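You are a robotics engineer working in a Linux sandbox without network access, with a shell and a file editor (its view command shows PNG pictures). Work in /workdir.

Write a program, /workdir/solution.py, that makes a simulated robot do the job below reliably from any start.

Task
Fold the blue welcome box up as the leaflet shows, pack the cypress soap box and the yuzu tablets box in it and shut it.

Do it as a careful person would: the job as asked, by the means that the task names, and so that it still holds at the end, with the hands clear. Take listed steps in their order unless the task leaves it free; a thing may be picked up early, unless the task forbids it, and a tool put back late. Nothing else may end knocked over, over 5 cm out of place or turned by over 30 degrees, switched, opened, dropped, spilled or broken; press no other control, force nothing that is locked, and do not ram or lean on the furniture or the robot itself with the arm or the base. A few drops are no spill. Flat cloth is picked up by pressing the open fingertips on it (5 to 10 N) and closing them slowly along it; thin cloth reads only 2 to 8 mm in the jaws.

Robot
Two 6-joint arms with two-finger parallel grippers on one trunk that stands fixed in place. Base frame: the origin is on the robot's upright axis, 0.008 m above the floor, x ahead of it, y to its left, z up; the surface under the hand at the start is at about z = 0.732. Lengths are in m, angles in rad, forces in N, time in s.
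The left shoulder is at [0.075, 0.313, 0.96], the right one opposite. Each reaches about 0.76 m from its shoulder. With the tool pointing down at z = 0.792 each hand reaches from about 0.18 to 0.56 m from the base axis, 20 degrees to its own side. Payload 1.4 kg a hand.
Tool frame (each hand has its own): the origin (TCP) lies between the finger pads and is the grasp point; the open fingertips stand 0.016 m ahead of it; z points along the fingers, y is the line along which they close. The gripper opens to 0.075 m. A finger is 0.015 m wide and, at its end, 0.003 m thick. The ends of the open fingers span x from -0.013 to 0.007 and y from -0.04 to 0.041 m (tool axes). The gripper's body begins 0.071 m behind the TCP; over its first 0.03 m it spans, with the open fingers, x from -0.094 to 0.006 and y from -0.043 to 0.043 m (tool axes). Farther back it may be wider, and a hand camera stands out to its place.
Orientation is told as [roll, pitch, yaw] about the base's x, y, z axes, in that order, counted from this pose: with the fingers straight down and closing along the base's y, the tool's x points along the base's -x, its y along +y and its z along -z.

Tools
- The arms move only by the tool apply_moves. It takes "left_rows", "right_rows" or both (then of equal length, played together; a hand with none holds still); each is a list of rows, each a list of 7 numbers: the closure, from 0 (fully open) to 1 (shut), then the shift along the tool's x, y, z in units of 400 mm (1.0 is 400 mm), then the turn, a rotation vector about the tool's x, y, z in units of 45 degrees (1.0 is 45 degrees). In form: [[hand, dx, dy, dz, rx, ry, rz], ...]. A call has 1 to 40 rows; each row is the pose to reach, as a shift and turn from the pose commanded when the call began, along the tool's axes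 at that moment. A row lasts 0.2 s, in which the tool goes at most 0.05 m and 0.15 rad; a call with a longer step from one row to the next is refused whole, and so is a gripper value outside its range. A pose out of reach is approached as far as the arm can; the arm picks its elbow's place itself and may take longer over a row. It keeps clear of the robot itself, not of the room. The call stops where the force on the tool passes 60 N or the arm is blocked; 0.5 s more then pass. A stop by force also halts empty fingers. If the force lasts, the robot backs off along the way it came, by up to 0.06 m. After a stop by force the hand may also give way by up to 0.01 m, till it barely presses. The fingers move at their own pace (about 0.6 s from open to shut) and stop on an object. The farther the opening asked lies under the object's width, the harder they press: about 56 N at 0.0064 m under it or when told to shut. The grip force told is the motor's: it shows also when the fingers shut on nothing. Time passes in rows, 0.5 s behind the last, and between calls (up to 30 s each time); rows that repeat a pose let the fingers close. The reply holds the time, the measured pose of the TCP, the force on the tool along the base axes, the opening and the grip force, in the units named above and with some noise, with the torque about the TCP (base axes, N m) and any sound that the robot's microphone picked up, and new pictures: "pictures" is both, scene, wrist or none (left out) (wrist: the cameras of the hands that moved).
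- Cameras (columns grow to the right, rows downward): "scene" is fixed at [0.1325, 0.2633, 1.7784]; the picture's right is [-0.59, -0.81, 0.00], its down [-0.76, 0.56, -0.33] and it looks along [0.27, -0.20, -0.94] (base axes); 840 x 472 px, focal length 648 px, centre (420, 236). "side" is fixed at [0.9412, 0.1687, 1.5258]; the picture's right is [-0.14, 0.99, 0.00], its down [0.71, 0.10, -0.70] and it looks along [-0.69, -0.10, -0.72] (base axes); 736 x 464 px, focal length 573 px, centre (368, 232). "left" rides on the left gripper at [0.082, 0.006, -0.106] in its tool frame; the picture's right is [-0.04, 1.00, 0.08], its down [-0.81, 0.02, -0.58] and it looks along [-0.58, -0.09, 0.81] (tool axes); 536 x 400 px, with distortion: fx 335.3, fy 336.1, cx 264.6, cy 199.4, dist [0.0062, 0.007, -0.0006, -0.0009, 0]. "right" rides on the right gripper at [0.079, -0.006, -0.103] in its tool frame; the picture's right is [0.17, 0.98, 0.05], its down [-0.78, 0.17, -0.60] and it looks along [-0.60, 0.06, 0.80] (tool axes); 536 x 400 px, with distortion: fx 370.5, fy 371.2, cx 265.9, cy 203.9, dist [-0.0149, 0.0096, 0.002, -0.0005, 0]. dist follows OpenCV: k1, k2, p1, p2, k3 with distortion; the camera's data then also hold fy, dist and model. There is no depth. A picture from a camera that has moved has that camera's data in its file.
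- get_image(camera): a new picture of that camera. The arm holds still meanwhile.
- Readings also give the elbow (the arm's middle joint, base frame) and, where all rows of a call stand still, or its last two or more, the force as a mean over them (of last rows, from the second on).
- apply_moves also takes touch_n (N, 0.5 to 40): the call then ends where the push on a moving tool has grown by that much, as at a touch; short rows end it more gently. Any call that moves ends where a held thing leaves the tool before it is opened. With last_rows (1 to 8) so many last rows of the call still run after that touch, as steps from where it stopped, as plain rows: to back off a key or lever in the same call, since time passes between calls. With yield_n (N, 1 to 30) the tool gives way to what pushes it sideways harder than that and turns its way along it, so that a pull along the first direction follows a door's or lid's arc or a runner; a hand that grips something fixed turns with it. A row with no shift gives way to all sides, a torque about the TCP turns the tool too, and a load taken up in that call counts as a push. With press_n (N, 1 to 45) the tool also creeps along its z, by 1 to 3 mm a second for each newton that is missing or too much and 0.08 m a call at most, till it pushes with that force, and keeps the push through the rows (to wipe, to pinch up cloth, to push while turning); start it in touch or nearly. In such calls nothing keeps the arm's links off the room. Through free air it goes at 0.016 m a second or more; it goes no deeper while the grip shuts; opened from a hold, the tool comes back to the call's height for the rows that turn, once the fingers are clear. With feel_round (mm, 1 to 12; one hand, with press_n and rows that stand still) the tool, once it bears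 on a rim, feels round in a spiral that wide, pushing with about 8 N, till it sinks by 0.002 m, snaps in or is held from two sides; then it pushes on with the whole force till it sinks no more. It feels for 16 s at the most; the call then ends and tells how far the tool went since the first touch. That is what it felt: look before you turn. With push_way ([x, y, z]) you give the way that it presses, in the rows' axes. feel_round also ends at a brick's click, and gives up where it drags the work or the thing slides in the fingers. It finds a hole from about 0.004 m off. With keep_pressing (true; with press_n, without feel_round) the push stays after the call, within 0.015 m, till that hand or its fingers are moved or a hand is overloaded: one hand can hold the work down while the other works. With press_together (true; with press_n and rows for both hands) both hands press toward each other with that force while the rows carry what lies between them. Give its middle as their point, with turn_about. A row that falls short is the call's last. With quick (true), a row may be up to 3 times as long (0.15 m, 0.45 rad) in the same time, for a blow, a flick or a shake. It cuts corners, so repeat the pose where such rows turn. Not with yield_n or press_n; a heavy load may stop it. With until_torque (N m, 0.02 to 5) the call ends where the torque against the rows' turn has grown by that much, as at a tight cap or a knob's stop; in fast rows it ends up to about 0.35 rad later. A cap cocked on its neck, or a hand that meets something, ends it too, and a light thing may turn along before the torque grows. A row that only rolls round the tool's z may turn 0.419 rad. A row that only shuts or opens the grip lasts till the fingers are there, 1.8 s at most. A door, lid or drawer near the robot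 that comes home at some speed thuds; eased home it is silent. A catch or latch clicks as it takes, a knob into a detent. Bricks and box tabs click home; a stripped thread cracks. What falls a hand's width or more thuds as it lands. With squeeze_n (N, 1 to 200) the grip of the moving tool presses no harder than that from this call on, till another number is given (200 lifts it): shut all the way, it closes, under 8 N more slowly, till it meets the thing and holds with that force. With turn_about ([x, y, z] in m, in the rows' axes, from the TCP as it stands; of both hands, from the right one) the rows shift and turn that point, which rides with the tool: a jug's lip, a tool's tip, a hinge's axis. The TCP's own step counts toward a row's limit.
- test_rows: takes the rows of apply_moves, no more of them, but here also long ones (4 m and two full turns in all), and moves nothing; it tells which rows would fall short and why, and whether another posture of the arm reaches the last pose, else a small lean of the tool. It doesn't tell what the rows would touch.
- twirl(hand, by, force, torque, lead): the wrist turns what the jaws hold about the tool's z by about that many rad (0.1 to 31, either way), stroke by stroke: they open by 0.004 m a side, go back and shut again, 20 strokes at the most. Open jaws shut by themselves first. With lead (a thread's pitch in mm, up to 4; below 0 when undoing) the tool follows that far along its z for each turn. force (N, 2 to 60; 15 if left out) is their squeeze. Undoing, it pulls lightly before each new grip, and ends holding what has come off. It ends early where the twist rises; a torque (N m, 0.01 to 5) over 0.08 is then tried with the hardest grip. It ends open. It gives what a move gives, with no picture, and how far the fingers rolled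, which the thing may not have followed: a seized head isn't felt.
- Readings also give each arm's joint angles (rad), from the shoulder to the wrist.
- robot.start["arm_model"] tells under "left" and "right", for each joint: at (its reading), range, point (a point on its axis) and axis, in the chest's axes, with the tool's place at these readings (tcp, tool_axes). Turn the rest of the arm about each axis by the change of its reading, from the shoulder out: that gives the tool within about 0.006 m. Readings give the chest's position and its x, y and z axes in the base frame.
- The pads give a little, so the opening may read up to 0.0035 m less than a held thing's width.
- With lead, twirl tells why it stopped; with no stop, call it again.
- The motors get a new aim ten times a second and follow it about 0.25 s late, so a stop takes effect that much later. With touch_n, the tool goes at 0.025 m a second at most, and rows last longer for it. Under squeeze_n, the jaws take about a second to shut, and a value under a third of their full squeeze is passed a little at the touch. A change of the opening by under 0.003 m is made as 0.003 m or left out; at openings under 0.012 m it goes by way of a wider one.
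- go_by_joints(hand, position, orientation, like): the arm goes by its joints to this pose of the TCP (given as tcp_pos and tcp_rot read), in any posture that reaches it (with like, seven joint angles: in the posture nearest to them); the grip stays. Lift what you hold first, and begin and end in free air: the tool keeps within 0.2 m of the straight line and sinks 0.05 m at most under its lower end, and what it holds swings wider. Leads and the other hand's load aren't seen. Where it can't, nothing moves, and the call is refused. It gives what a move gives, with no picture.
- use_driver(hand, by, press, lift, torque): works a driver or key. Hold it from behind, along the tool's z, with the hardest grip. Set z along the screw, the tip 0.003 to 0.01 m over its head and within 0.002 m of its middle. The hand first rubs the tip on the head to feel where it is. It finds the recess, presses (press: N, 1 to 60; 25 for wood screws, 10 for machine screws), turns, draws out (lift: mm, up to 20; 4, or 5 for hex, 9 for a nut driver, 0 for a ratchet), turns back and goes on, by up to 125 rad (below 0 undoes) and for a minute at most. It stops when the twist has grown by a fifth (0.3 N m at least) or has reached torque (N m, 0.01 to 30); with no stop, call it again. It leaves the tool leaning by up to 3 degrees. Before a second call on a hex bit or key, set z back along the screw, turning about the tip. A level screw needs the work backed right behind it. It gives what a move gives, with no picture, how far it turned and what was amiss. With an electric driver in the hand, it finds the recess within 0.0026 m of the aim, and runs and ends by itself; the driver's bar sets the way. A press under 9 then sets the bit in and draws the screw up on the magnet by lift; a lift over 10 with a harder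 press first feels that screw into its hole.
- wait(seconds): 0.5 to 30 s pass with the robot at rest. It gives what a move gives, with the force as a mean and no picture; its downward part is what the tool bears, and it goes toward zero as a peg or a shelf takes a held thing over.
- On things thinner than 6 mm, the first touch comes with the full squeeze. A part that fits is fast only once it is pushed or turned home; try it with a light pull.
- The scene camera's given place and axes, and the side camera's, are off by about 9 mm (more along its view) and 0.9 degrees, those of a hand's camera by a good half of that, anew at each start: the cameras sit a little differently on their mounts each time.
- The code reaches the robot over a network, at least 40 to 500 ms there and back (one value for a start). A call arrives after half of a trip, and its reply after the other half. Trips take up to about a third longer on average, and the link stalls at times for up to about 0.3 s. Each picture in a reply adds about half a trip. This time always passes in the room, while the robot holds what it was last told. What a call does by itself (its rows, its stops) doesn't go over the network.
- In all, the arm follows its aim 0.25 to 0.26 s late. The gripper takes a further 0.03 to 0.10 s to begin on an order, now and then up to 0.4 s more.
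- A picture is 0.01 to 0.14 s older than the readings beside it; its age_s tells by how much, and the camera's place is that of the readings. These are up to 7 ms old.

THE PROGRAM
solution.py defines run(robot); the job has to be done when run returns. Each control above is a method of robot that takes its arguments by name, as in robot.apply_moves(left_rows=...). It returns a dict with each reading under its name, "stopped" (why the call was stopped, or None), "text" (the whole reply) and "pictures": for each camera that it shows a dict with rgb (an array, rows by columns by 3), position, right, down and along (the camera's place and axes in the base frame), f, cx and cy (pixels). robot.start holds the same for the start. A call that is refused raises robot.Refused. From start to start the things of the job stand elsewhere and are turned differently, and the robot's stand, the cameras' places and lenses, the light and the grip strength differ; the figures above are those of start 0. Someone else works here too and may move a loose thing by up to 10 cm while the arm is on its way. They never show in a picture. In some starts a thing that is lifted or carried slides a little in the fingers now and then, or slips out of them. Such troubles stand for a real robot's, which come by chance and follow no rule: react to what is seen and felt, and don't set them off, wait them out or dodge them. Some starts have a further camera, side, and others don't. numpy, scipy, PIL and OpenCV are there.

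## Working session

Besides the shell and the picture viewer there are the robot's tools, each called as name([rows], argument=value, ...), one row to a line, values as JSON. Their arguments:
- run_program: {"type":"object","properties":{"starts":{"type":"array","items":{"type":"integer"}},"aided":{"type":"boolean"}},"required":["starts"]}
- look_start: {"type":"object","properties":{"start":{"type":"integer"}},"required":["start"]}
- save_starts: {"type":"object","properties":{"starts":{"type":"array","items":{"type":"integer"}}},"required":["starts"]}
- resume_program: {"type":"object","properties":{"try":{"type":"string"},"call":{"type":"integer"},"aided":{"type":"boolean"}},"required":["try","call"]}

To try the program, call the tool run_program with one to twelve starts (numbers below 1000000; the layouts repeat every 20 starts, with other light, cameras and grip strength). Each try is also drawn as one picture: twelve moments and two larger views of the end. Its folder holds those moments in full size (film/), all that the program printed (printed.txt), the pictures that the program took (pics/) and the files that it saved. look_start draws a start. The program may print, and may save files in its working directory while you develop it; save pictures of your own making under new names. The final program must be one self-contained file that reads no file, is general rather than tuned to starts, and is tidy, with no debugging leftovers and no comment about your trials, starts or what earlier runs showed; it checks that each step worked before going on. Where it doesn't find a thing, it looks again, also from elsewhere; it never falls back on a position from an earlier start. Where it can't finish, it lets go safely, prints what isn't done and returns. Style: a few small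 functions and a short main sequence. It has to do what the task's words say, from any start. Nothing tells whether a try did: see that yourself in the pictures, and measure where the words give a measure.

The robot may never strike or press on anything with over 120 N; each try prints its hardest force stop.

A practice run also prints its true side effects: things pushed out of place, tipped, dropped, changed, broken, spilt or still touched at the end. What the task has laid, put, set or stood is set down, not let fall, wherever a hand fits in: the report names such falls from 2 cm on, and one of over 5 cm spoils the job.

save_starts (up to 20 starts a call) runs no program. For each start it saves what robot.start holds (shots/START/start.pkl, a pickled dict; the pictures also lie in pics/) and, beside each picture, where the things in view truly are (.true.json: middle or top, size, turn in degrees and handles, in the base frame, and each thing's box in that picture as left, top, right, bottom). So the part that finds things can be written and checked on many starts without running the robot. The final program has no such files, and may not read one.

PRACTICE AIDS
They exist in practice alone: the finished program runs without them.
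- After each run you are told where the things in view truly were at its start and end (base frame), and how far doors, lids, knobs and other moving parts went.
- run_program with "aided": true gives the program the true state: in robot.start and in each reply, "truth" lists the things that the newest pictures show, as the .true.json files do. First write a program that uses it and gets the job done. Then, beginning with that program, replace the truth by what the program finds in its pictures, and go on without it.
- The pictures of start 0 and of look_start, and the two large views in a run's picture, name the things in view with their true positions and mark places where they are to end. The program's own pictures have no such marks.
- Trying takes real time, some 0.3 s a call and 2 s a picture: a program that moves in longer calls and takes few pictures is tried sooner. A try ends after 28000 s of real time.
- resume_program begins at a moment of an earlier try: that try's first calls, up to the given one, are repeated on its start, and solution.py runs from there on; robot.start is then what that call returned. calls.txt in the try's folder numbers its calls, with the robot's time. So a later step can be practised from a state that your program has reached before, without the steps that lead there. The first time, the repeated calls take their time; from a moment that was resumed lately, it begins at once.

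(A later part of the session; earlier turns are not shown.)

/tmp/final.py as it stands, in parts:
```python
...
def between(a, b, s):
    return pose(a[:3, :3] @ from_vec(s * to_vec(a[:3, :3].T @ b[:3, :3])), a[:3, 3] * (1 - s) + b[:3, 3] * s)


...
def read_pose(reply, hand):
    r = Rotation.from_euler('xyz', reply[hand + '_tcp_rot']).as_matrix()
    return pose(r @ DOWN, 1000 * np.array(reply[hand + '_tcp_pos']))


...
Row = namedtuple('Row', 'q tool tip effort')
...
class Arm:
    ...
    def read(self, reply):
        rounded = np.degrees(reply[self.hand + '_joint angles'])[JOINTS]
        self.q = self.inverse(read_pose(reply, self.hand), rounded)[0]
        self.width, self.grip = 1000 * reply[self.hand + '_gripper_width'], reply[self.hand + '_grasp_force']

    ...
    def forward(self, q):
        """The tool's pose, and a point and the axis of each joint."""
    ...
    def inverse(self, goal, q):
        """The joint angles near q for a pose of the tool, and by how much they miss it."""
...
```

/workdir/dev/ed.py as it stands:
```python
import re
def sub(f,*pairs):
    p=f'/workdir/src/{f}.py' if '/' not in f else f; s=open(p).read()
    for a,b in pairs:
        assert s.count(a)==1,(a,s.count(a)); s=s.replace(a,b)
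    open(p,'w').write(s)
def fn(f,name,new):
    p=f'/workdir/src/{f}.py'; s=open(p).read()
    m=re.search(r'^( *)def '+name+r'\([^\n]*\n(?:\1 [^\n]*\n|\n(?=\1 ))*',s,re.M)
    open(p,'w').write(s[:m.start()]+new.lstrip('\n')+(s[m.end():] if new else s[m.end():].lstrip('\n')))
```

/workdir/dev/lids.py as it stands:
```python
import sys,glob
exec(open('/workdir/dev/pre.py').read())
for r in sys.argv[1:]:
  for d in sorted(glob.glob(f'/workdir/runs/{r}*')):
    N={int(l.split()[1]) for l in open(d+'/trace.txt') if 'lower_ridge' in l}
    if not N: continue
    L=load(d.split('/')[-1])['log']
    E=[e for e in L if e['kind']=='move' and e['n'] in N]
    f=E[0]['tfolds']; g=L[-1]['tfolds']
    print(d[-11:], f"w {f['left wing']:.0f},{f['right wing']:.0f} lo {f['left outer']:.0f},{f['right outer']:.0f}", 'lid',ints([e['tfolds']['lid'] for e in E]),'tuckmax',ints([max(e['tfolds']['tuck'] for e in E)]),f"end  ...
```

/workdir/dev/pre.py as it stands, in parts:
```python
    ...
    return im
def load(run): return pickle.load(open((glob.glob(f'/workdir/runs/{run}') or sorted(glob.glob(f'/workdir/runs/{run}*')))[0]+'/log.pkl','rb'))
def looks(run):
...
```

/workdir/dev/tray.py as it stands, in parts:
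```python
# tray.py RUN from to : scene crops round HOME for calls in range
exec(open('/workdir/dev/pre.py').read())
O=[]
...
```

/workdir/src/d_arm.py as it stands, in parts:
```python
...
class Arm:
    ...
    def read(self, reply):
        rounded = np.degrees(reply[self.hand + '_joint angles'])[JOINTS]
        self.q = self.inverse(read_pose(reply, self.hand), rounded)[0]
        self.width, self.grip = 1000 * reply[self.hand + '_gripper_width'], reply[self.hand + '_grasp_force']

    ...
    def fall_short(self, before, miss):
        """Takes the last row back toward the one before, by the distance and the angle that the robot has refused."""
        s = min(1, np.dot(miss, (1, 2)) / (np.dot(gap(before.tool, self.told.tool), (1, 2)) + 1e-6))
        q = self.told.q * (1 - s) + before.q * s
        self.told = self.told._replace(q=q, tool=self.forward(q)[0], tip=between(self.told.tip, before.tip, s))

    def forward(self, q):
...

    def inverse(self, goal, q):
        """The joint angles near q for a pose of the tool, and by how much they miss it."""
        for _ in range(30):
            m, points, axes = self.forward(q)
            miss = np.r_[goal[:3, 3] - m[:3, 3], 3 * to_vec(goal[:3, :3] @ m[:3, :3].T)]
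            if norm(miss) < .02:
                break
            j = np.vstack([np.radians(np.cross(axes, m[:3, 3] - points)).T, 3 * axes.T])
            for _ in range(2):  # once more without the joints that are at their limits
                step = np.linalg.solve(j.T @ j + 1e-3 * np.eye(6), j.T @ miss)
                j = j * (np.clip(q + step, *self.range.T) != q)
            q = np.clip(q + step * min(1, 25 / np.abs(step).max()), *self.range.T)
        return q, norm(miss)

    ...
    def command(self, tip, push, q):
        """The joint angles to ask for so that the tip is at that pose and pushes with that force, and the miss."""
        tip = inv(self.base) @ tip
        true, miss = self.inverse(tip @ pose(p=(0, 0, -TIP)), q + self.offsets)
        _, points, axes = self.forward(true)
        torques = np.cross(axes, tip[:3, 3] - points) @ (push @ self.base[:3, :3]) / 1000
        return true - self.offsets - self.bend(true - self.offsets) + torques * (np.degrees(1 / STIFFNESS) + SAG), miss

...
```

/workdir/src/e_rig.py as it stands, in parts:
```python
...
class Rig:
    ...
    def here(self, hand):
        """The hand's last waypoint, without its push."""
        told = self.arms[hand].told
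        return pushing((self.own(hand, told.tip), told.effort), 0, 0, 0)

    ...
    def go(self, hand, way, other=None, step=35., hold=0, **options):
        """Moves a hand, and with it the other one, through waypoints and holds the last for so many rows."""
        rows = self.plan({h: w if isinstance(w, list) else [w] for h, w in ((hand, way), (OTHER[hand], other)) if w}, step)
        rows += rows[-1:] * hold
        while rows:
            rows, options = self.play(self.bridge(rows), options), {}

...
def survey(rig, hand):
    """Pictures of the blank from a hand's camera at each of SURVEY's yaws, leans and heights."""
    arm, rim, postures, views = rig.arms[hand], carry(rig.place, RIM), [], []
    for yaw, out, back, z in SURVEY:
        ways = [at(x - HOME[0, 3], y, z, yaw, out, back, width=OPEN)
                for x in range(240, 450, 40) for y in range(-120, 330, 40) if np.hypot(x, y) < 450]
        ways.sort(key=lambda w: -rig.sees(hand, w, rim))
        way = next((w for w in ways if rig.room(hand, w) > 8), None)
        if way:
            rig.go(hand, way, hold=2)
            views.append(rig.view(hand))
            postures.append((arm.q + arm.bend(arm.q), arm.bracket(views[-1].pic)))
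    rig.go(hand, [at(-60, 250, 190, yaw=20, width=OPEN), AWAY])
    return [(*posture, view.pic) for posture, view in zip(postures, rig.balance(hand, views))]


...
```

```bash
cd /workdir && python3 - <<'EOF'
exec(open('dev/ed.py').read())
sub('d_arm',
("        self.q = self.inverse(read_pose(reply, self.hand), rounded)[0]\n",
 "        self.q = self.inverse(read_pose(reply, self.hand), rounded, (-360, 360))[0]\n"),
("    def inverse(self, goal, q):\n","    def inverse(self, goal, q, limits):\n"),
("np.clip(q + step, *self.range.T) != q","np.clip(q + step, *limits) != q"),
("np.abs(step).max()), *self.range.T)","np.abs(step).max()), *limits)"),
("q + self.offsets)\n        _, points","q + self.offsets, self.range.T)\n        _, points"),
("""        q = self.told.q * (1 - s) + before.q * s
        self.told = self.told._replace(q=q, tool=self.forward(q)[0], tip=between(self.told.tip, before.tip, s))
""","""        q, effort = self.told.q * (1 - s) + before.q * s, self.told.effort * (1 - s) + before.effort * s
        self.told = Row(q, self.forward(q)[0], between(self.told.tip, before.tip, s), effort)
"""))
sub('e_rig',
("""            rig.go(hand, way, hold=2)
            views.append""","""            try:
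                rig.go(hand, way, hold=2)
            except Trouble:  # a picture from where the hand has got to serves as well
                rig.go(hand, rig.here(hand), hold=2)
            views.append"""))
EOF
grep -n "inverse(" src/*.py dev/hook.py | cut -c1-150; grep -H TROUBLE runs/111_*/trace.txt | cut -c1-130; python3 dev/lids.py 111 | cut -c1-250; grep "lower_ridge\|close_lid" runs/111_start224/trace.txt | cut -c1-110
```

```text
src/d_arm.py:39:        self.q = self.inverse(read_pose(reply, self.hand), rounded, (-360, 360))[0]
src/d_arm.py:64:    def inverse(self, goal, q, limits):
src/d_arm.py:104:        true, miss = self.inverse(tip @ pose(p=(0, 0, -TIP)), q + self.offsets, self.range.T)
runs/111_start224/trace.txt:0 364 TROUBLE a small box is no longer where it was
runs/111_start300/trace.txt:0 358 TROUBLE a small box is no longer where it was
runs/111_start301/trace.txt:0 316 TROUBLE a move has ended early (stopped in row 3 (left hand): the force on the tool passed its l
runs/111_start357/trace.txt:0 358 TROUBLE a small box is no longer where it was
runs/111_start362/trace.txt:0 148 TROUBLE a move has ended early (stopped in row 11 (right hand): the force on the tool passed its
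11_start111 w 90,91 lo 90,90 lid 11,18,28,33,38,42,49,54,61,65,69 tuckmax 120 end 91.5 w 90,91
11_start212 w 91,92 lo 90,90 lid 11,18,28,33,38,43,49,56,61,66,68 tuckmax 119 end 91.5 w 91,92
11_start213 w 92,92 lo 90,90 lid 12,20,29,34,36,41,45,52,58,63,67 tuckmax 116 end 91.5 w 92,92
11_start218 w 92,93 lo 90,90 lid 11,19,28,33,38,42,48,54,60,65,69 tuckmax 117 end 91.5 w 92,93
11_start224 w 91,92 lo 90,90 lid 11,17,27,32,36,40,47,46,51,55,58,60,65 tuckmax 128 end 91.3 w 91,92
11_start231 w 91,93 lo 90,90 lid 11,17,27,33,38,42,48,56,62,66,69 tuckmax 120 end 91.5 w 91,93
11_start300 w 92,93 lo 90,90 lid 10,14,14,17,24,31,39,45,52,57,61,65 tuckmax 124 end 91.4 w 92,93
11_start301 w 88,92 lo 90,90 lid 12,17,25,32,36,41,46,52,57,62,66 tuckmax 119 end 91.5 w 89,92
11_start304 w 91,92 lo 90,90 lid 13,20,31,35,39,44,48,56,61,67 tuckmax 122 end 91.5 w 91,91
11_start357 w 92,93 lo 90,90 lid 10,16,25,30,35,39,45,52,57,62,65 tuckmax 116 end 91.5 w 92,93
0 481 close_lid right
1 493 close_lid+7 || r 62,3,201 e0,0,2
1 494 close_lid+8 lid=7 tuck=86|| r 39,7,160 e-2,3,-3
1 495 lower_ridge+6 lid=11 tuck=98|| r 25,7,150 e-4,3,0
1 496 lower_ridge+6 back=91 lid=17 tuck=104|| r 15,7,141 e-4,3,-2
1 497 lower_ridge+6 lid=27|| r 3,7,130 e-7,3,-2
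1 498 lower_ridge+6 lid=32|| r -3,8,124 e-8,4,-1
1 499 lower_ridge+6 lid=36 tuck=109|| r -7,9,119 e-6,5,1
1 500 lower_ridge+6 lid=40 tuck=115|| r -11,8,114 e-4,4,2
1 501 lower_ridge+6 lid=47|| r -16,8,107 e-4,5,1
1 502 lower_ridge+6 tuck=126|| r -13,7,104 e3,4,5
1 503 lower_ridge+6 lid=51 tuck=128|| r -16,7,96 e4,3,4
1 504 lower_ridge+6 lid=55 tuck=125|| r -19,7,90 e3,3,4
1 505 lower_ridge+6 lid=58|| r -20,6,85 e3,2,4
1 506 lower_ridge+6 lid=60|| r -21,6,79 e4,2,4
1 507 lower_ridge+6 lid=65|| r -22,6,74 e4,2,4
1 508 close_lid+10 lid=69 tuck=116|| r -27,6,73 e1,2,-1
1 509 close_lid+11 lid=75 tuck=101|| r -33,5,71 e1,1,-4
1 510 close_lid+12 lid=80 tuck=99|| r -40,4,71 e5,0,-2
```

```bash
cd /workdir && cat > dev/tucks.py <<'EOF'
# tucks.py RUN.. : true tuck angle at entry (lid 54..63) and max
exec(open('/workdir/dev/pre.py').read())
from multiprocessing import Pool
def one(d):
    E=[(e['tfolds']['lid'],e['tfolds']['tuck']) for e in pickle.load(open(d+'/log.pkl','rb'))['log'] if e['kind']=='move' and e['tfolds'].get('tuck',0)>80]
    t=[t for l,t in E if 54<l<64]
    return (round(min(t)),round(max(t for l,t in E)),d.split('/')[-1].replace('_start',':')) if t else None
with Pool(2) as p: R=sorted(r for r in p.map(one,[d for r in sys.argv[1:] for d in glob.glob(f'/workdir/runs/{r}_*')]) if r)
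print(' '.join(f'{a}/{b}' for a,b,_ in R)); print(R[:3],sorted(R,key=lambda r:-r[1])[:4])
EOF
python3 dev/tucks.py 098 105 111; sed -n '/def retreat/,/def view/p' src/e_rig.py | head -3
```

```text
112/112 112/112 112/113 112/113 114/114 115/118 116/116 116/116 116/116 116/117 116/117 116/118 116/118 116/119 116/120 116/120 117/117 117/117 117/119 117/121 118/118 118/119 119/119 119/119 119/122 120/122 120/122 122/122 122/127 123/124 123/125 123/128 124/128 127/129
[(112, 112, '098:55'), (112, 112, '098:72'), (112, 113, '098:59')] [(127, 129, '098:71'), (123, 128, '111:224'), (124, 128, '105:117'), (122, 127, '105:118')]
    def retreat(self):
        """Lowers a small box that is still held, lets go and lifts both hands off the work."""
        self.frame, ways = HOME, []
```

```bash
cd /workdir && ls && wc -l src/*.py && diff <(cat src/*.py) keep/sol_103.py
```

```text
__pycache__
dev
keep
pics
runs
shots
solution.py
src
start0
v
  116 src/a_geo.py
   84 src/b_box.py
  175 src/c_see.py
  144 src/d_arm.py
  231 src/e_rig.py
   73 src/f_items.py
  370 src/g_fold.py
  174 src/h_pack.py
  152 src/i_shut.py
   20 src/z_main.py
 1539 total
205d204
< BLUE = 1.55  # the card's blue over its red, at the least, in a balanced picture
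215,219d213
< def cooled(pic, gain):
<     """A picture with its blue raised against its red."""
<     return {**pic, 'rgb': cv2.transform(pic['rgb'], np.diag([gain ** -.5, 1, gain ** .5]))}
< 
< 
414c408
<         self.q = self.inverse(read_pose(reply, self.hand), rounded, (-360, 360))[0]
---
>         self.q = self.inverse(read_pose(reply, self.hand), rounded)[0]
427,428c421,422
<         q, effort = self.told.q * (1 - s) + before.q * s, self.told.effort * (1 - s) + before.effort * s
<         self.told = Row(q, self.forward(q)[0], between(self.told.tip, before.tip, s), effort)
---
>         q = self.told.q * (1 - s) + before.q * s
>         self.told = self.told._replace(q=q, tool=self.forward(q)[0], tip=between(self.told.tip, before.tip, s))
439c433
<     def inverse(self, goal, q, limits):
---
>     def inverse(self, goal, q):
449,450c443,444
<                 j = j * (np.clip(q + step, *limits) != q)
<             q = np.clip(q + step * min(1, 25 / np.abs(step).max()), *limits)
---
>                 j = j * (np.clip(q + step, *self.range.T) != q)
>             q = np.clip(q + step * min(1, 25 / np.abs(step).max()), *self.range.T)
479c473
<         true, miss = self.inverse(tip @ pose(p=(0, 0, -TIP)), q + self.offsets, self.range.T)
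---
>         true, miss = self.inverse(tip @ pose(p=(0, 0, -TIP)), q + self.offsets)
564c558
<         self.goal, self.gains = HOME[0, 3], dict.fromkeys(('scene', *HANDS), 1.)
---
>         self.goal = HOME[0, 3]
667c661
<         pic = cooled(self.robot.get_image(camera=camera)['pictures'][camera], self.gains[camera])
---
>         pic = self.robot.get_image(camera=camera)['pictures'][camera]
670,678d663
<     def balance(self, camera, views):
<         """Undoes a camera's warm cast, where the flat blank looks grey in these views; gives them corrected."""
<         points = carry(self.place, [list(product(range(-90, 240, 10), range(-80, 81, 10), [CARD]))])
<         ratios = [blue / red for view in views
<                   for red, _, blue in sample(view.pic['rgb'], project(view.pic, view.camera, points))[0] if red]
<         gain = BLUE / np.clip(np.percentile(ratios + [BLUE], 70), 1, BLUE)
<         self.gains[camera] *= gain
<         return [View(cooled(view.pic, gain), view.camera) for view in views]
< 
688c673
<         if count < min(80, 30 * len(views)):
---
>         if count < 80:
701,702c686,687
<         rig.place, score = search_box(view, pose(p=(340, 0, TABLE)), {}, 280, range(-70, 71, 2))
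<         fit = score > .55 and fit_camera(*rig.balance('scene', [view]), rig.place, [1])
---
>         place, score = search_box(view, pose(p=(340, 0, TABLE)), {}, 280, range(-70, 71, 2))
>         fit = score > .55 and fit_camera(view, place, [1])
704c689
<             rig.scene = rig.place @ fit[0]
---
>             rig.place, rig.scene = place, place @ fit[0]
715c700
<     arm, rim, postures, views = rig.arms[hand], carry(rig.place, RIM), [], []
---
>     arm, rim, sightings = rig.arms[hand], carry(rig.place, RIM), []
722,727c707,709
<             try:
<                 rig.go(hand, way, hold=2)
<             except Trouble:  # a picture from where the hand has got to serves as well
<                 rig.go(hand, rig.here(hand), hold=2)
<             views.append(rig.view(hand))
<             postures.append((arm.q + arm.bend(arm.q), arm.bracket(views[-1].pic)))
---
>             rig.go(hand, way, hold=2)
>             pic = rig.view(hand).pic
>             sightings.append((arm.q + arm.bend(arm.q), arm.bracket(pic), pic))
729c711
<     return [(*posture, view.pic) for posture, view in zip(postures, rig.balance(hand, views))]
---
>     return sightings
```

```bash
cd /workdir && cat src/g_fold.py
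```

```text
# ---------------------------------------------------------------- folding the tray

TRAY = {name: 0. if name.endswith(('floor', 'lid', 'tuck', 'wing')) else 89.5 for name in PANELS}
CORNER = (6.5, 0, 0)  # the fingertip's edge on the camera's side
SLANT = dict(out=25, spot=CORNER)
NOTCH = np.array([[(111, 108, 0), (.35, 1, 0)]])  # where a fingertip can push the blank, and the way out from there
WALL_FOOT = np.array([[(52, 75, CARD), (-1, 0, 0)]])
FLAP_EDGES = np.array([[(-49, 200, 0), (-1, 0, 0)], [(49, 200, 0), (1, 0, 0)], [(15, 221, 0), (0, 1, 0)]])


def cos(deg):
    return np.cos(np.radians(deg))


def sin(deg):
    return np.sin(np.radians(deg))


def on(panel, folds, *point):
    """Where a point of a panel lies at these folds, and the panel's normal."""
    m = panel_poses(folds)[panel]
    return carry(m, point), m[:3, 2]


def attempt(rig, action, *args):
    """Carries an action out and leaves both hands parked; tells whether it ran to its end."""
    try:
        action(rig, *args)
        rig.park()
        return True
    except Trouble:
        rig.retreat()
        return False


def loose_parts(rig):
    """How the walls and the ears may stand now; while the lid is low, the box may as well rest on that."""
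    folds = rig.folds
    if folds['back'] < 45:
        return [[{'back': deg, 'floor': tipped * deg} for deg in range(0, 46, 3) for tipped in (0, 1)]]
    walls = [angles(name, int(folds[name]) - 18, 102, 2) for name in ('back', 'front') if folds[name] > 45]
    ears = [angles(name, -48, 0, 6) if folds[name] < 45 else angles(name, 60, 99) for name in folds if 'ear' in name]
    return walls + ears if folds['right outer'] < 20 else []


def crease(rig, name, good, least, action, *args):
    """Repeats an action till the fold stays at a good angle; it has to keep the least one."""
    for _ in range(5):
        if rig.folds[name] >= good:
            return
        if rig.folds['right outer'] < 20:
            square(rig)
        choices = *loose_parts(rig), angles(name, int(rig.folds[name]) - 9, 108, 2)
        if attempt(rig, action, *args):
            rig.folds[name] = good + 5
        rig.look(*choices)
    if rig.folds[name] < least:
        raise Trouble(f'the {name} flap stays at only {rig.folds[name]:.0f} degrees')


def slide(rig, choice):
    """Pushes the box by its edges, with fingertips that are kept a hair above the table, on which they would jam."""
    def edge_point(hand, edge, s, away=0.):
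        return carry(rig.own(hand, between(rig.place, goal, s)), edge[0] + away * edge[1])

    def pulled(hand, edge):
        start, outside, end = (edge_point(hand, edge, *step) for step in ((0, 0), (0, 1), (1, 0)))
        return (end - start) @ (outside - start)

    def touch(hand, s, away=0.):
        x, y, z = edge_point(hand, edges[hand], s, away)
        back = np.interp(norm(HOME[:2, 3] + (x, y) - SHOULDER), (349, 650), (-15, 52))
        if choice is NOTCH:
            return at(x, y, z, yaw=0, back=max(3, back), spot=CORNER)
        return at(x, y, z, out=38, back=max(3, back), spot=CORNER) if choice is WALL_FOOT else at(x, y, z, back=back, **SLANT)

    def trails():
        return np.array([rig.trail(hand) for hand in HANDS])

    rig.frame, goal = HOME, pose(p=(rig.goal, 0 if choice is NOTCH else np.clip(rig.place[1, 3], -30, 30), TABLE))
    edges = {hand: min(choice, key=lambda edge: pulled(hand, edge)) for hand in HANDS}
    length = max(norm(edge_point(hand, edge, 1) - edge_point(hand, edge, 0)) for hand, edge in edges.items())
    rig.go('left', *([shifted(touch(hand, 0, 12), 0, z / 3, z) for z in (80, 12, 0)] for hand in HANDS))
    rig.go('left', *(pushing(touch(hand, 0, 12), 0, 0, -6) for hand in HANDS))
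    levels, lifts, end = 1 - trails()[:, 2], -1 - trails()[:, 2], 1 + 6 / length
    for step in [(0, 6)] + [(s, 0) for s in np.linspace(0, end, 2 + int(length / 8))]:
        rig.go('left', *(shifted(touch(hand, *step), 0, 0, lift) for hand, lift in zip(HANDS, lifts)))
        lifts += .8 * (levels - lifts + trails()[:, 2]) + np.maximum(norm(trails()[:, :2], axis=1) - 9, 0) / 4
    rig.go('left', *([shifted(touch(hand, end, 6), 0, z / 3, z) for z in (15, 80)] for hand in HANDS))


def square(rig):
    """Brings the box to where it is to be worked on."""
    flat = rig.folds['back'] < 8
    for _ in range(5):
        if rig.in_place(1 if flat else (1, 2, 1)):
            return
        near = rig.place[0, 3] < 270  # no hand fits between such a box and the robot
        attempt(rig, slide, FLAP_EDGES if not (flat or near) else NOTCH if rig.folds['back'] < 25 else WALL_FOOT)
        rig.look(*loose_parts(rig))
    if not rig.in_place(3):
        raise Trouble('the box does not slide into place')


def hold(rig, hand, way):
    """Presses the box on the table."""
    touch = pushing(way, 0, 0, 0)
    rig.go(hand, [shifted(touch, 0, 50, 110), shifted(touch, 0, 0, 11)])
    rig.go(hand, [touch, way], step=6)


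def let_go(rig, hand):
    rig.go(hand, [shifted(rig.here(hand), *shift) for shift in ((0, 0, 0), (0, 0, 15), (0, 50, 110))], step=25)


def flap_hold(drag=0.):
    return at(0, 170, CARD, out=40, width=OPEN, spot=CORNER, push=(drag, 0, -30))


def pry(rig, hand, x, y):
    """Starts a crease: one finger pins the floor at x, y while the other grips the flap's cut edge and levers it up."""
    def way(tilt, z, span=OPEN, force=0.):
        way = at(x, y, z, back=np.sign(x) * tilt, spot=(0, -np.sign(x) * span / 2, 0), push=(0, 0, -force))
        return opened(way, OPEN if span == OPEN else 20)

    level = -np.degrees(CARD / OPEN)
    rig.go(hand, [way(level, 110), way(level, 12)])
    rig.go(hand, [way(level, CARD), way(level, CARD, OPEN, 36)], step=4)
    rig.go(hand, way(level, CARD, 71, 36), hold=4, squeeze_n=22)
    rig.go(hand, [way(tilt, CARD, 71 - tilt ** 2 / 450, 36) for tilt in range(5, 36, 5)], hold=10)
    rig.go(hand, [way(20, CARD, 69, 30), way(20, CARD, OPEN, 30)], hold=2)
    rig.go(hand, [way(15, CARD), way(15, 40), way(0, 110)], step=15, squeeze_n=200)


def back_way(deg, force=0.):
    """A finger behind the lid's wing; while that is low, it also bears on the wing's edge, turned away from the leaflet."""
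    reach, drop = np.interp(deg, (40, 70, 90, 130, 170), (148, 145, 145, 132, 130)), np.interp(deg, (90, 130), (15, 0))
    swing = np.interp(deg, (40, 70), (20, 0))
    return at(51.5 + reach * cos(deg), 98, reach * sin(deg) - drop, out=50 - swing / 5, swing=swing,
              push=force * ry(-deg) @ (np.interp(deg, (30, 54), (-3, 0)), 0, 1))


def fold_back(rig, hand, end):
    """Swings the back wall to that angle, by the lid."""
    if rig.folds['back'] < 32:
        start, under = 14, [(160, 175, 110), (184, 160, 20), (206, 98, 18), (189, 98, 18)]
    else:
        start, under = 30, [(120, 210, 110), (160, 180, 40), (186, 98, 40)]
    hold(rig, OTHER[hand], flap_hold())
    rig.go(hand, [at(*p, out=46, swing=20) for p in ((30, 210, 140), *under)])
    rig.go(hand, [back_way(deg, 1.5) for deg in range(start, end + 1, 8)], hold=25)
    rig.go(hand, [back_way(deg) for deg in np.linspace(end, .8 * end - 42, 8)])
    rig.go(hand, [at(120, 210, rig.here(hand)[0][2, 3] + 17, out=50), at(80, 215, 150, out=45), PARK])
    let_go(rig, OTHER[hand])


def fold_front(rig, hand):
    """Swings the front wall over, with a finger under its edge."""
    def way(deg, force=0.):
        return at(-54 - 58 * cos(deg), -50, 58 * sin(deg) - np.interp(deg, (15, 45), (12, 9)), **SLANT,
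                  back=np.interp(deg, (30, 90), (18, 0)), push=(force, 0, force * cos(deg) / 2))

    hold(rig, OTHER[hand], flap_hold())
    rig.go(hand, [shifted(way(15), *shift) for shift in ((0, 120, 120), (-6, 0, 50), (-6, 0, 0))])
    rig.go(hand, [way(deg, 3) for deg in range(15, 96, 8)], flap_hold(-3), step=5)
    rig.go(hand, [at(-32, -50, 48, **SLANT, push=(4, 0, 0)), wall_way(-1, 135, 3)], step=5)
    press_home(rig, hand, -1, 149)


def wall_way(s, deg, force=0.):
    """A fingertip on the outside of the back wall (s = 1) or of the front wall."""
    return at(s * (51.5 + 46 * cos(deg) + 3 * sin(deg)), 25 if s > 0 else -50, 1.5 + 46 * sin(deg) - 1.5 * cos(deg), **SLANT,
              push=(-s * force * sin(deg), 0, force * cos(deg)))


def to_wall(s, y=25):
    behind, before = ((20, 215, 150), (150, 200, 120), (150, 130, 45), (150, y, 45)), ((-95, 0, 110), (-95, -50, 45))
    return [at(*p, **SLANT) for p in (behind if s > 0 else before)]


def press_home(rig, hand, s, deg):
    """Presses a wall that leans inward down to that angle till its crease has set, and takes both hands away."""
    force = 4.
    for _ in range(6):
        rig.go(hand, wall_way(s, deg, force), flap_hold(4 * s), step=5, hold=3)
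        force = np.clip(force + np.clip(rig.trail(hand) @ wall_way(s, deg, 1)[1][1:], -7, 7), 0, 34)
    back = [wall_way(s, deg) for deg in range(135, 110 if s > 0 else 70, -10)]
    rig.go(hand, [wall_way(s, 135, 3), *back, *to_wall(s)[::-1], PARK], flap_hold())
    let_go(rig, OTHER[hand])


def press_wall(rig, hand, s):
    """Presses a wall that stands up far over, so that it springs back to upright."""
    hold(rig, OTHER[hand], flap_hold())
    rig.go(hand, to_wall(s))
    rig.go(hand, [wall_way(s, deg, 3) for deg in range(115 if s > 0 else 75, 136, 10)], flap_hold(3 * s))
    press_home(rig, hand, s, 154)


def raise_walls(rig):
    crease(rig, 'back', 13, 9, pry, 'left', 36, 104)
    crease(rig, 'back', 32, 25, fold_back, 'left', 94)  # high enough to clear the leaflet, low enough for the next pry
    rig.goal = HOME[0, 3]
    crease(rig, 'front', 13, 9, pry, 'right', -38, 45)
    crease(rig, 'back', 60, 50, fold_back, 'left', 142)
    crease(rig, 'front', 55, 55, fold_front, 'left')
    crease(rig, 'front', 81, 72, press_wall, 'left', -1)
    crease(rig, 'back', 80, 76, press_wall, 'left', 1)


def fold_ear(rig, hand, wall):
    """Swings an ear in from below, while the other hand's open jaws hold the floor and keep the walls upright."""
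    def way(deg, force=0., reach=36.):
        point, normal = on(f'left {wall} ear', {wall: rig.folds[wall], f'left {wall} ear': deg}, s * 68, 90 + reach, -3)
        return at(*point, yaw=80, out=22, back=np.interp(deg, (0, 150), (25, 30 if s > 0 else -15)),
                  push=force * normal if deg < 90 else (0, -force, 0))

    s, start = 1 if wall == 'back' else -1, min(-35, rig.folds[f'{hand} {wall} ear'] - 28)
    hold(rig, OTHER[hand], at(4, 37, 9, out=35, back=13, width=54, spot=CORNER, push=(0, 0, -34)))
    rig.go(hand, [shifted(way(start), 0, 80, 100), shifted(way(start + 10, 0, 70), 0, 0, 20), way(start)])
    rig.go(hand, [way(deg, 2) for deg in (*range(-15, 136, 15), 152)], hold=20)
    rig.go(hand, [way(deg) for deg in (130, 110, 90, 70)] + [shifted(way(70), 0, 70, 60), PARK])
    let_go(rig, OTHER[hand])


def fold_ears(rig):
    for hand, wall in 2 * list(product(HANDS, ('back', 'front'))):  # the second round is for ears that were knocked back
        crease(rig, f'{hand} {wall} ear', 78, 70, fold_ear, hand, wall)


def grip_front(rig, hand, grip=at(-53, 45, 25, out=30, back=2)):
    """Takes the front wall between the jaws, sets it upright and, if need be, the box straight."""
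    wide = opened(shifted(grip, 1.5 - 45 * cos(rig.folds['front']), 0, 0), 30)
    rig.go(hand, [shifted(wide, 0, 50, 90), wide])
    rig.go(hand, opened(wide, 0), hold=3, squeeze_n=30)
    rig.go(hand, grip)
    if not rig.in_place():
        rig.frame = rig.place = HOME
        rig.go(hand, grip, step=10)
    rig.go(hand, pushing(grip, 0, 0, -10))
    rig.folds['front'] = 90.
    rig.look(hands=[OTHER[hand]])


def free_front(rig, hand):
    wide = opened(shifted(rig.here(hand), -5, 0, 0), 20)
    rig.go(hand, rig.here(hand), hold=2)
    rig.go(hand, [wide] * 3 + [shifted(wide, 0, 20, 70 - wide[0][2, 3]), shifted(wide, -30, 140, 70), PARK], squeeze_n=200)


def lift_way(deg, force=0.):
    """A finger's flank under the edge of the side flap."""
    point, normal = on('left outer', {'left outer': deg}, -30, 214.6, -1.5)
    width = np.interp(deg, (35, 85), (0, 68))
    return at(*point, yaw=0, lean=18, out=min(45, 100 - deg), width=width, spot=(6.5, -5.5 - width / 2, -22),
              push=force * (normal + (deg < 55) * rx(90) @ normal))


def roll_way(deg, width=68.):
    """One fingertip on the inner wall as it turns over the upright outer wall, which stands between the jaws."""
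    top = min(88, .85 * deg)
    point, normal = on('left inner', {'left outer': 90, 'left top': top, 'left inner': deg - top}, -30, 196, -2)
    return at(*point, yaw=0, lean=18, out=np.interp(deg, (0, 60), (10, 0)), width=width, spot=(6.5, -width / 2, 0),
              push=2.5 * normal)


def astride(y, z, width, force=0., out=0.):
    """The jaws astride a side wall, with the outer fingertip at y and z."""
    return at(-28, y, z, yaw=0, lean=18, out=out, width=width, spot=(6.5, width / 2, 0), push=(0, 0, -force))


TO_SIDE = [at(-40, 200, 130, yaw=0), astride(105, 90, 30), astride(105, 12, 30)]


def lift_side(rig, hand):
    """Gets a finger under a side flap, while the other hand lifts the box, and creases the flap."""
    grip = rig.here(OTHER[hand])
    rig.go(hand, [shifted(lift_way(12.5), 0, 40, z) for z in (80, 0)], shifted(grip, 0, 0, 36))
    rig.go(hand, lift_way(12.5), step=15)
    rig.go(hand, [lift_way(15, 1), lift_way(25, 1)], [grip, pushing(grip, 0, 0, -14)], step=10)
    rig.go(hand, [lift_way(deg, 1) for deg in (35, 45, 55, 65, 75)], hold=5)
    rig.go(hand, [lift_way(55), shifted(lift_way(35), 0, 30, 0), shifted(lift_way(35), 0, 30, 70)])


def turn_side_over(rig, hand):
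    """Turns a creased side flap up and over, whether it is still straight or has been rolled before."""
    outer = rig.folds[hand + ' outer']
    if rig.folds[hand + ' top'] + rig.folds[hand + ' inner'] < 55:
        rig.go(hand, [shifted(lift_way(15), 0, y, z) for y, z in ((40, 90), (40, 0), (0, 0))])
        rig.go(hand, [lift_way(deg, 1) for deg in (25, 35, 45, 55, 65, 75, 85, 90)])
        rig.go(hand, [roll_way(deg) for deg in range(15, 91, 15)])
        rig.go(hand, [roll_way(105), roll_way(120)])
        rig.go(hand, [roll_way(deg, width) for deg, width in np.linspace((120, 62), (135, 37), 5)])
    else:
        rig.go(hand, [astride(180, z, OPEN, out=45) for z in (110, 46 * sin(outer))])
        rig.go(hand, [astride(95 + 48 * cos(deg), 47 * sin(deg), OPEN, out=45) for deg in np.linspace(outer, 92, 4)], step=10)
        rig.go(hand, [*[astride(93, 47, 50, out=45)] * 3, astride(93, 47, 50, out=20),
                      roll_way(108, 47), roll_way(122, 43), roll_way(135, 37)], step=6)
    rig.go(hand, [astride(96, 30, 24, 2)] * 3 + [astride(96, 14, 27, 4)], step=6, hold=3)
    if rig.trail(hand)[2] < -10:
        raise Trouble('the inner wall does not go down')


def side_states(hand):
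    """How a side flap may stand: rolled, straight or sprung back."""
    sprung = [(outer, *rest) for outer in range(0, 71, 5) for rest in ((0, 0), (35, 5), (55, 18), (55, 60), (30, 62))]
    return [dict(zip((hand + ' outer', hand + ' top', hand + ' inner'), state)) for state in [(90, 90, 90)] + sprung]


def draw_down(rig, hand):
    """Pinches a rolled side and slides down it, which draws its tab into the slot."""
    rig.go(hand, astride(97, 15, 14), hold=2)
    for squeeze in (9, 13, 18):  # the lightest grip that closes the wall slides best
        if rig.arms[hand].width > 10.5:
            rig.go(hand, opened(astride(96, 15, 12), 0), hold=4, squeeze_n=squeeze)
    for force in (28, 37, 46):
        if 'click' not in rig.heard:
            rig.go(hand, opened(astride(96, 8, 12, force), 0), step=2, hold=8)
    rig.go(hand, opened(astride(96, 10, 12), 0))
    rig.go(hand, [TO_SIDE[-1]] * 2 + TO_SIDE[::-1] + [PARK], squeeze_n=200)


def roll_side(rig, hand):
    """Rolls a side flap over the ears and pinches it."""
    rig.heard = ''
    grip_front(rig, OTHER[hand])
    if rig.folds[hand + ' outer'] < 22:
        lift_side(rig, hand)
    if rig.folds[OTHER[hand] + ' outer'] < 82:  # the ear of a leaning wall stands too high for the roll
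        upright = [at(120, 210, 135, out=50), *(back_way(deg) for deg in (58, 70, 84, 97))]
        rig.go(hand, upright, hold=3)
        rig.go(hand, upright[::-1], step=15)
    rig.go(hand, PARK)
    rig.look(angles('back', 66, 96), side_states(hand), hands=[hand])
    if rig.folds['back'] < 77:
        raise Trouble('the back wall leans too far')
    turn_side_over(rig, hand)
    rig.go(hand, opened(astride(96, 15, 12), 0), hold=8, squeeze_n=50)
    if not 6 < rig.arms[hand].width < 13:
        raise Trouble('the side wall does not close up')
    draw_down(rig, hand)
    free_front(rig, OTHER[hand])


def seat(rig, hand):
    """Presses a rolled side down, so that its tab clicks home."""
    if 'click' not in rig.heard:
        rig.go(hand, TO_SIDE)
        draw_down(rig, hand)
    top = at(-10, 87, 61, back=15)
    above = [shifted(top, -20, 60, 50), shifted(top, 0, 0, 35), shifted(top, 0, 0, 9)]
    rig.go(hand, above)
    rig.go(hand, pushing(top, 0, 0, -28), step=6, hold=3)
    rig.go(hand, [top, *above[::-1]])


def roll_sides(rig):
    for hand in ('right', 'left'):
        rig.heard, seated = '', rig.folds[hand + ' outer'] > 82
        for _ in range(6):
            if not seated:
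                action = seat if rig.folds[hand + ' outer'] > 82 else roll_side
                attempt(rig, action, hand)
                rig.look(side_states(hand))
                seated = action == seat and rig.folds[hand + ' outer'] > 82 and 'click' in rig.heard
        if not seated:
            raise Trouble(f'the tab of the {hand} side has not clicked home')
    rig.folds = dict(TRAY)
```

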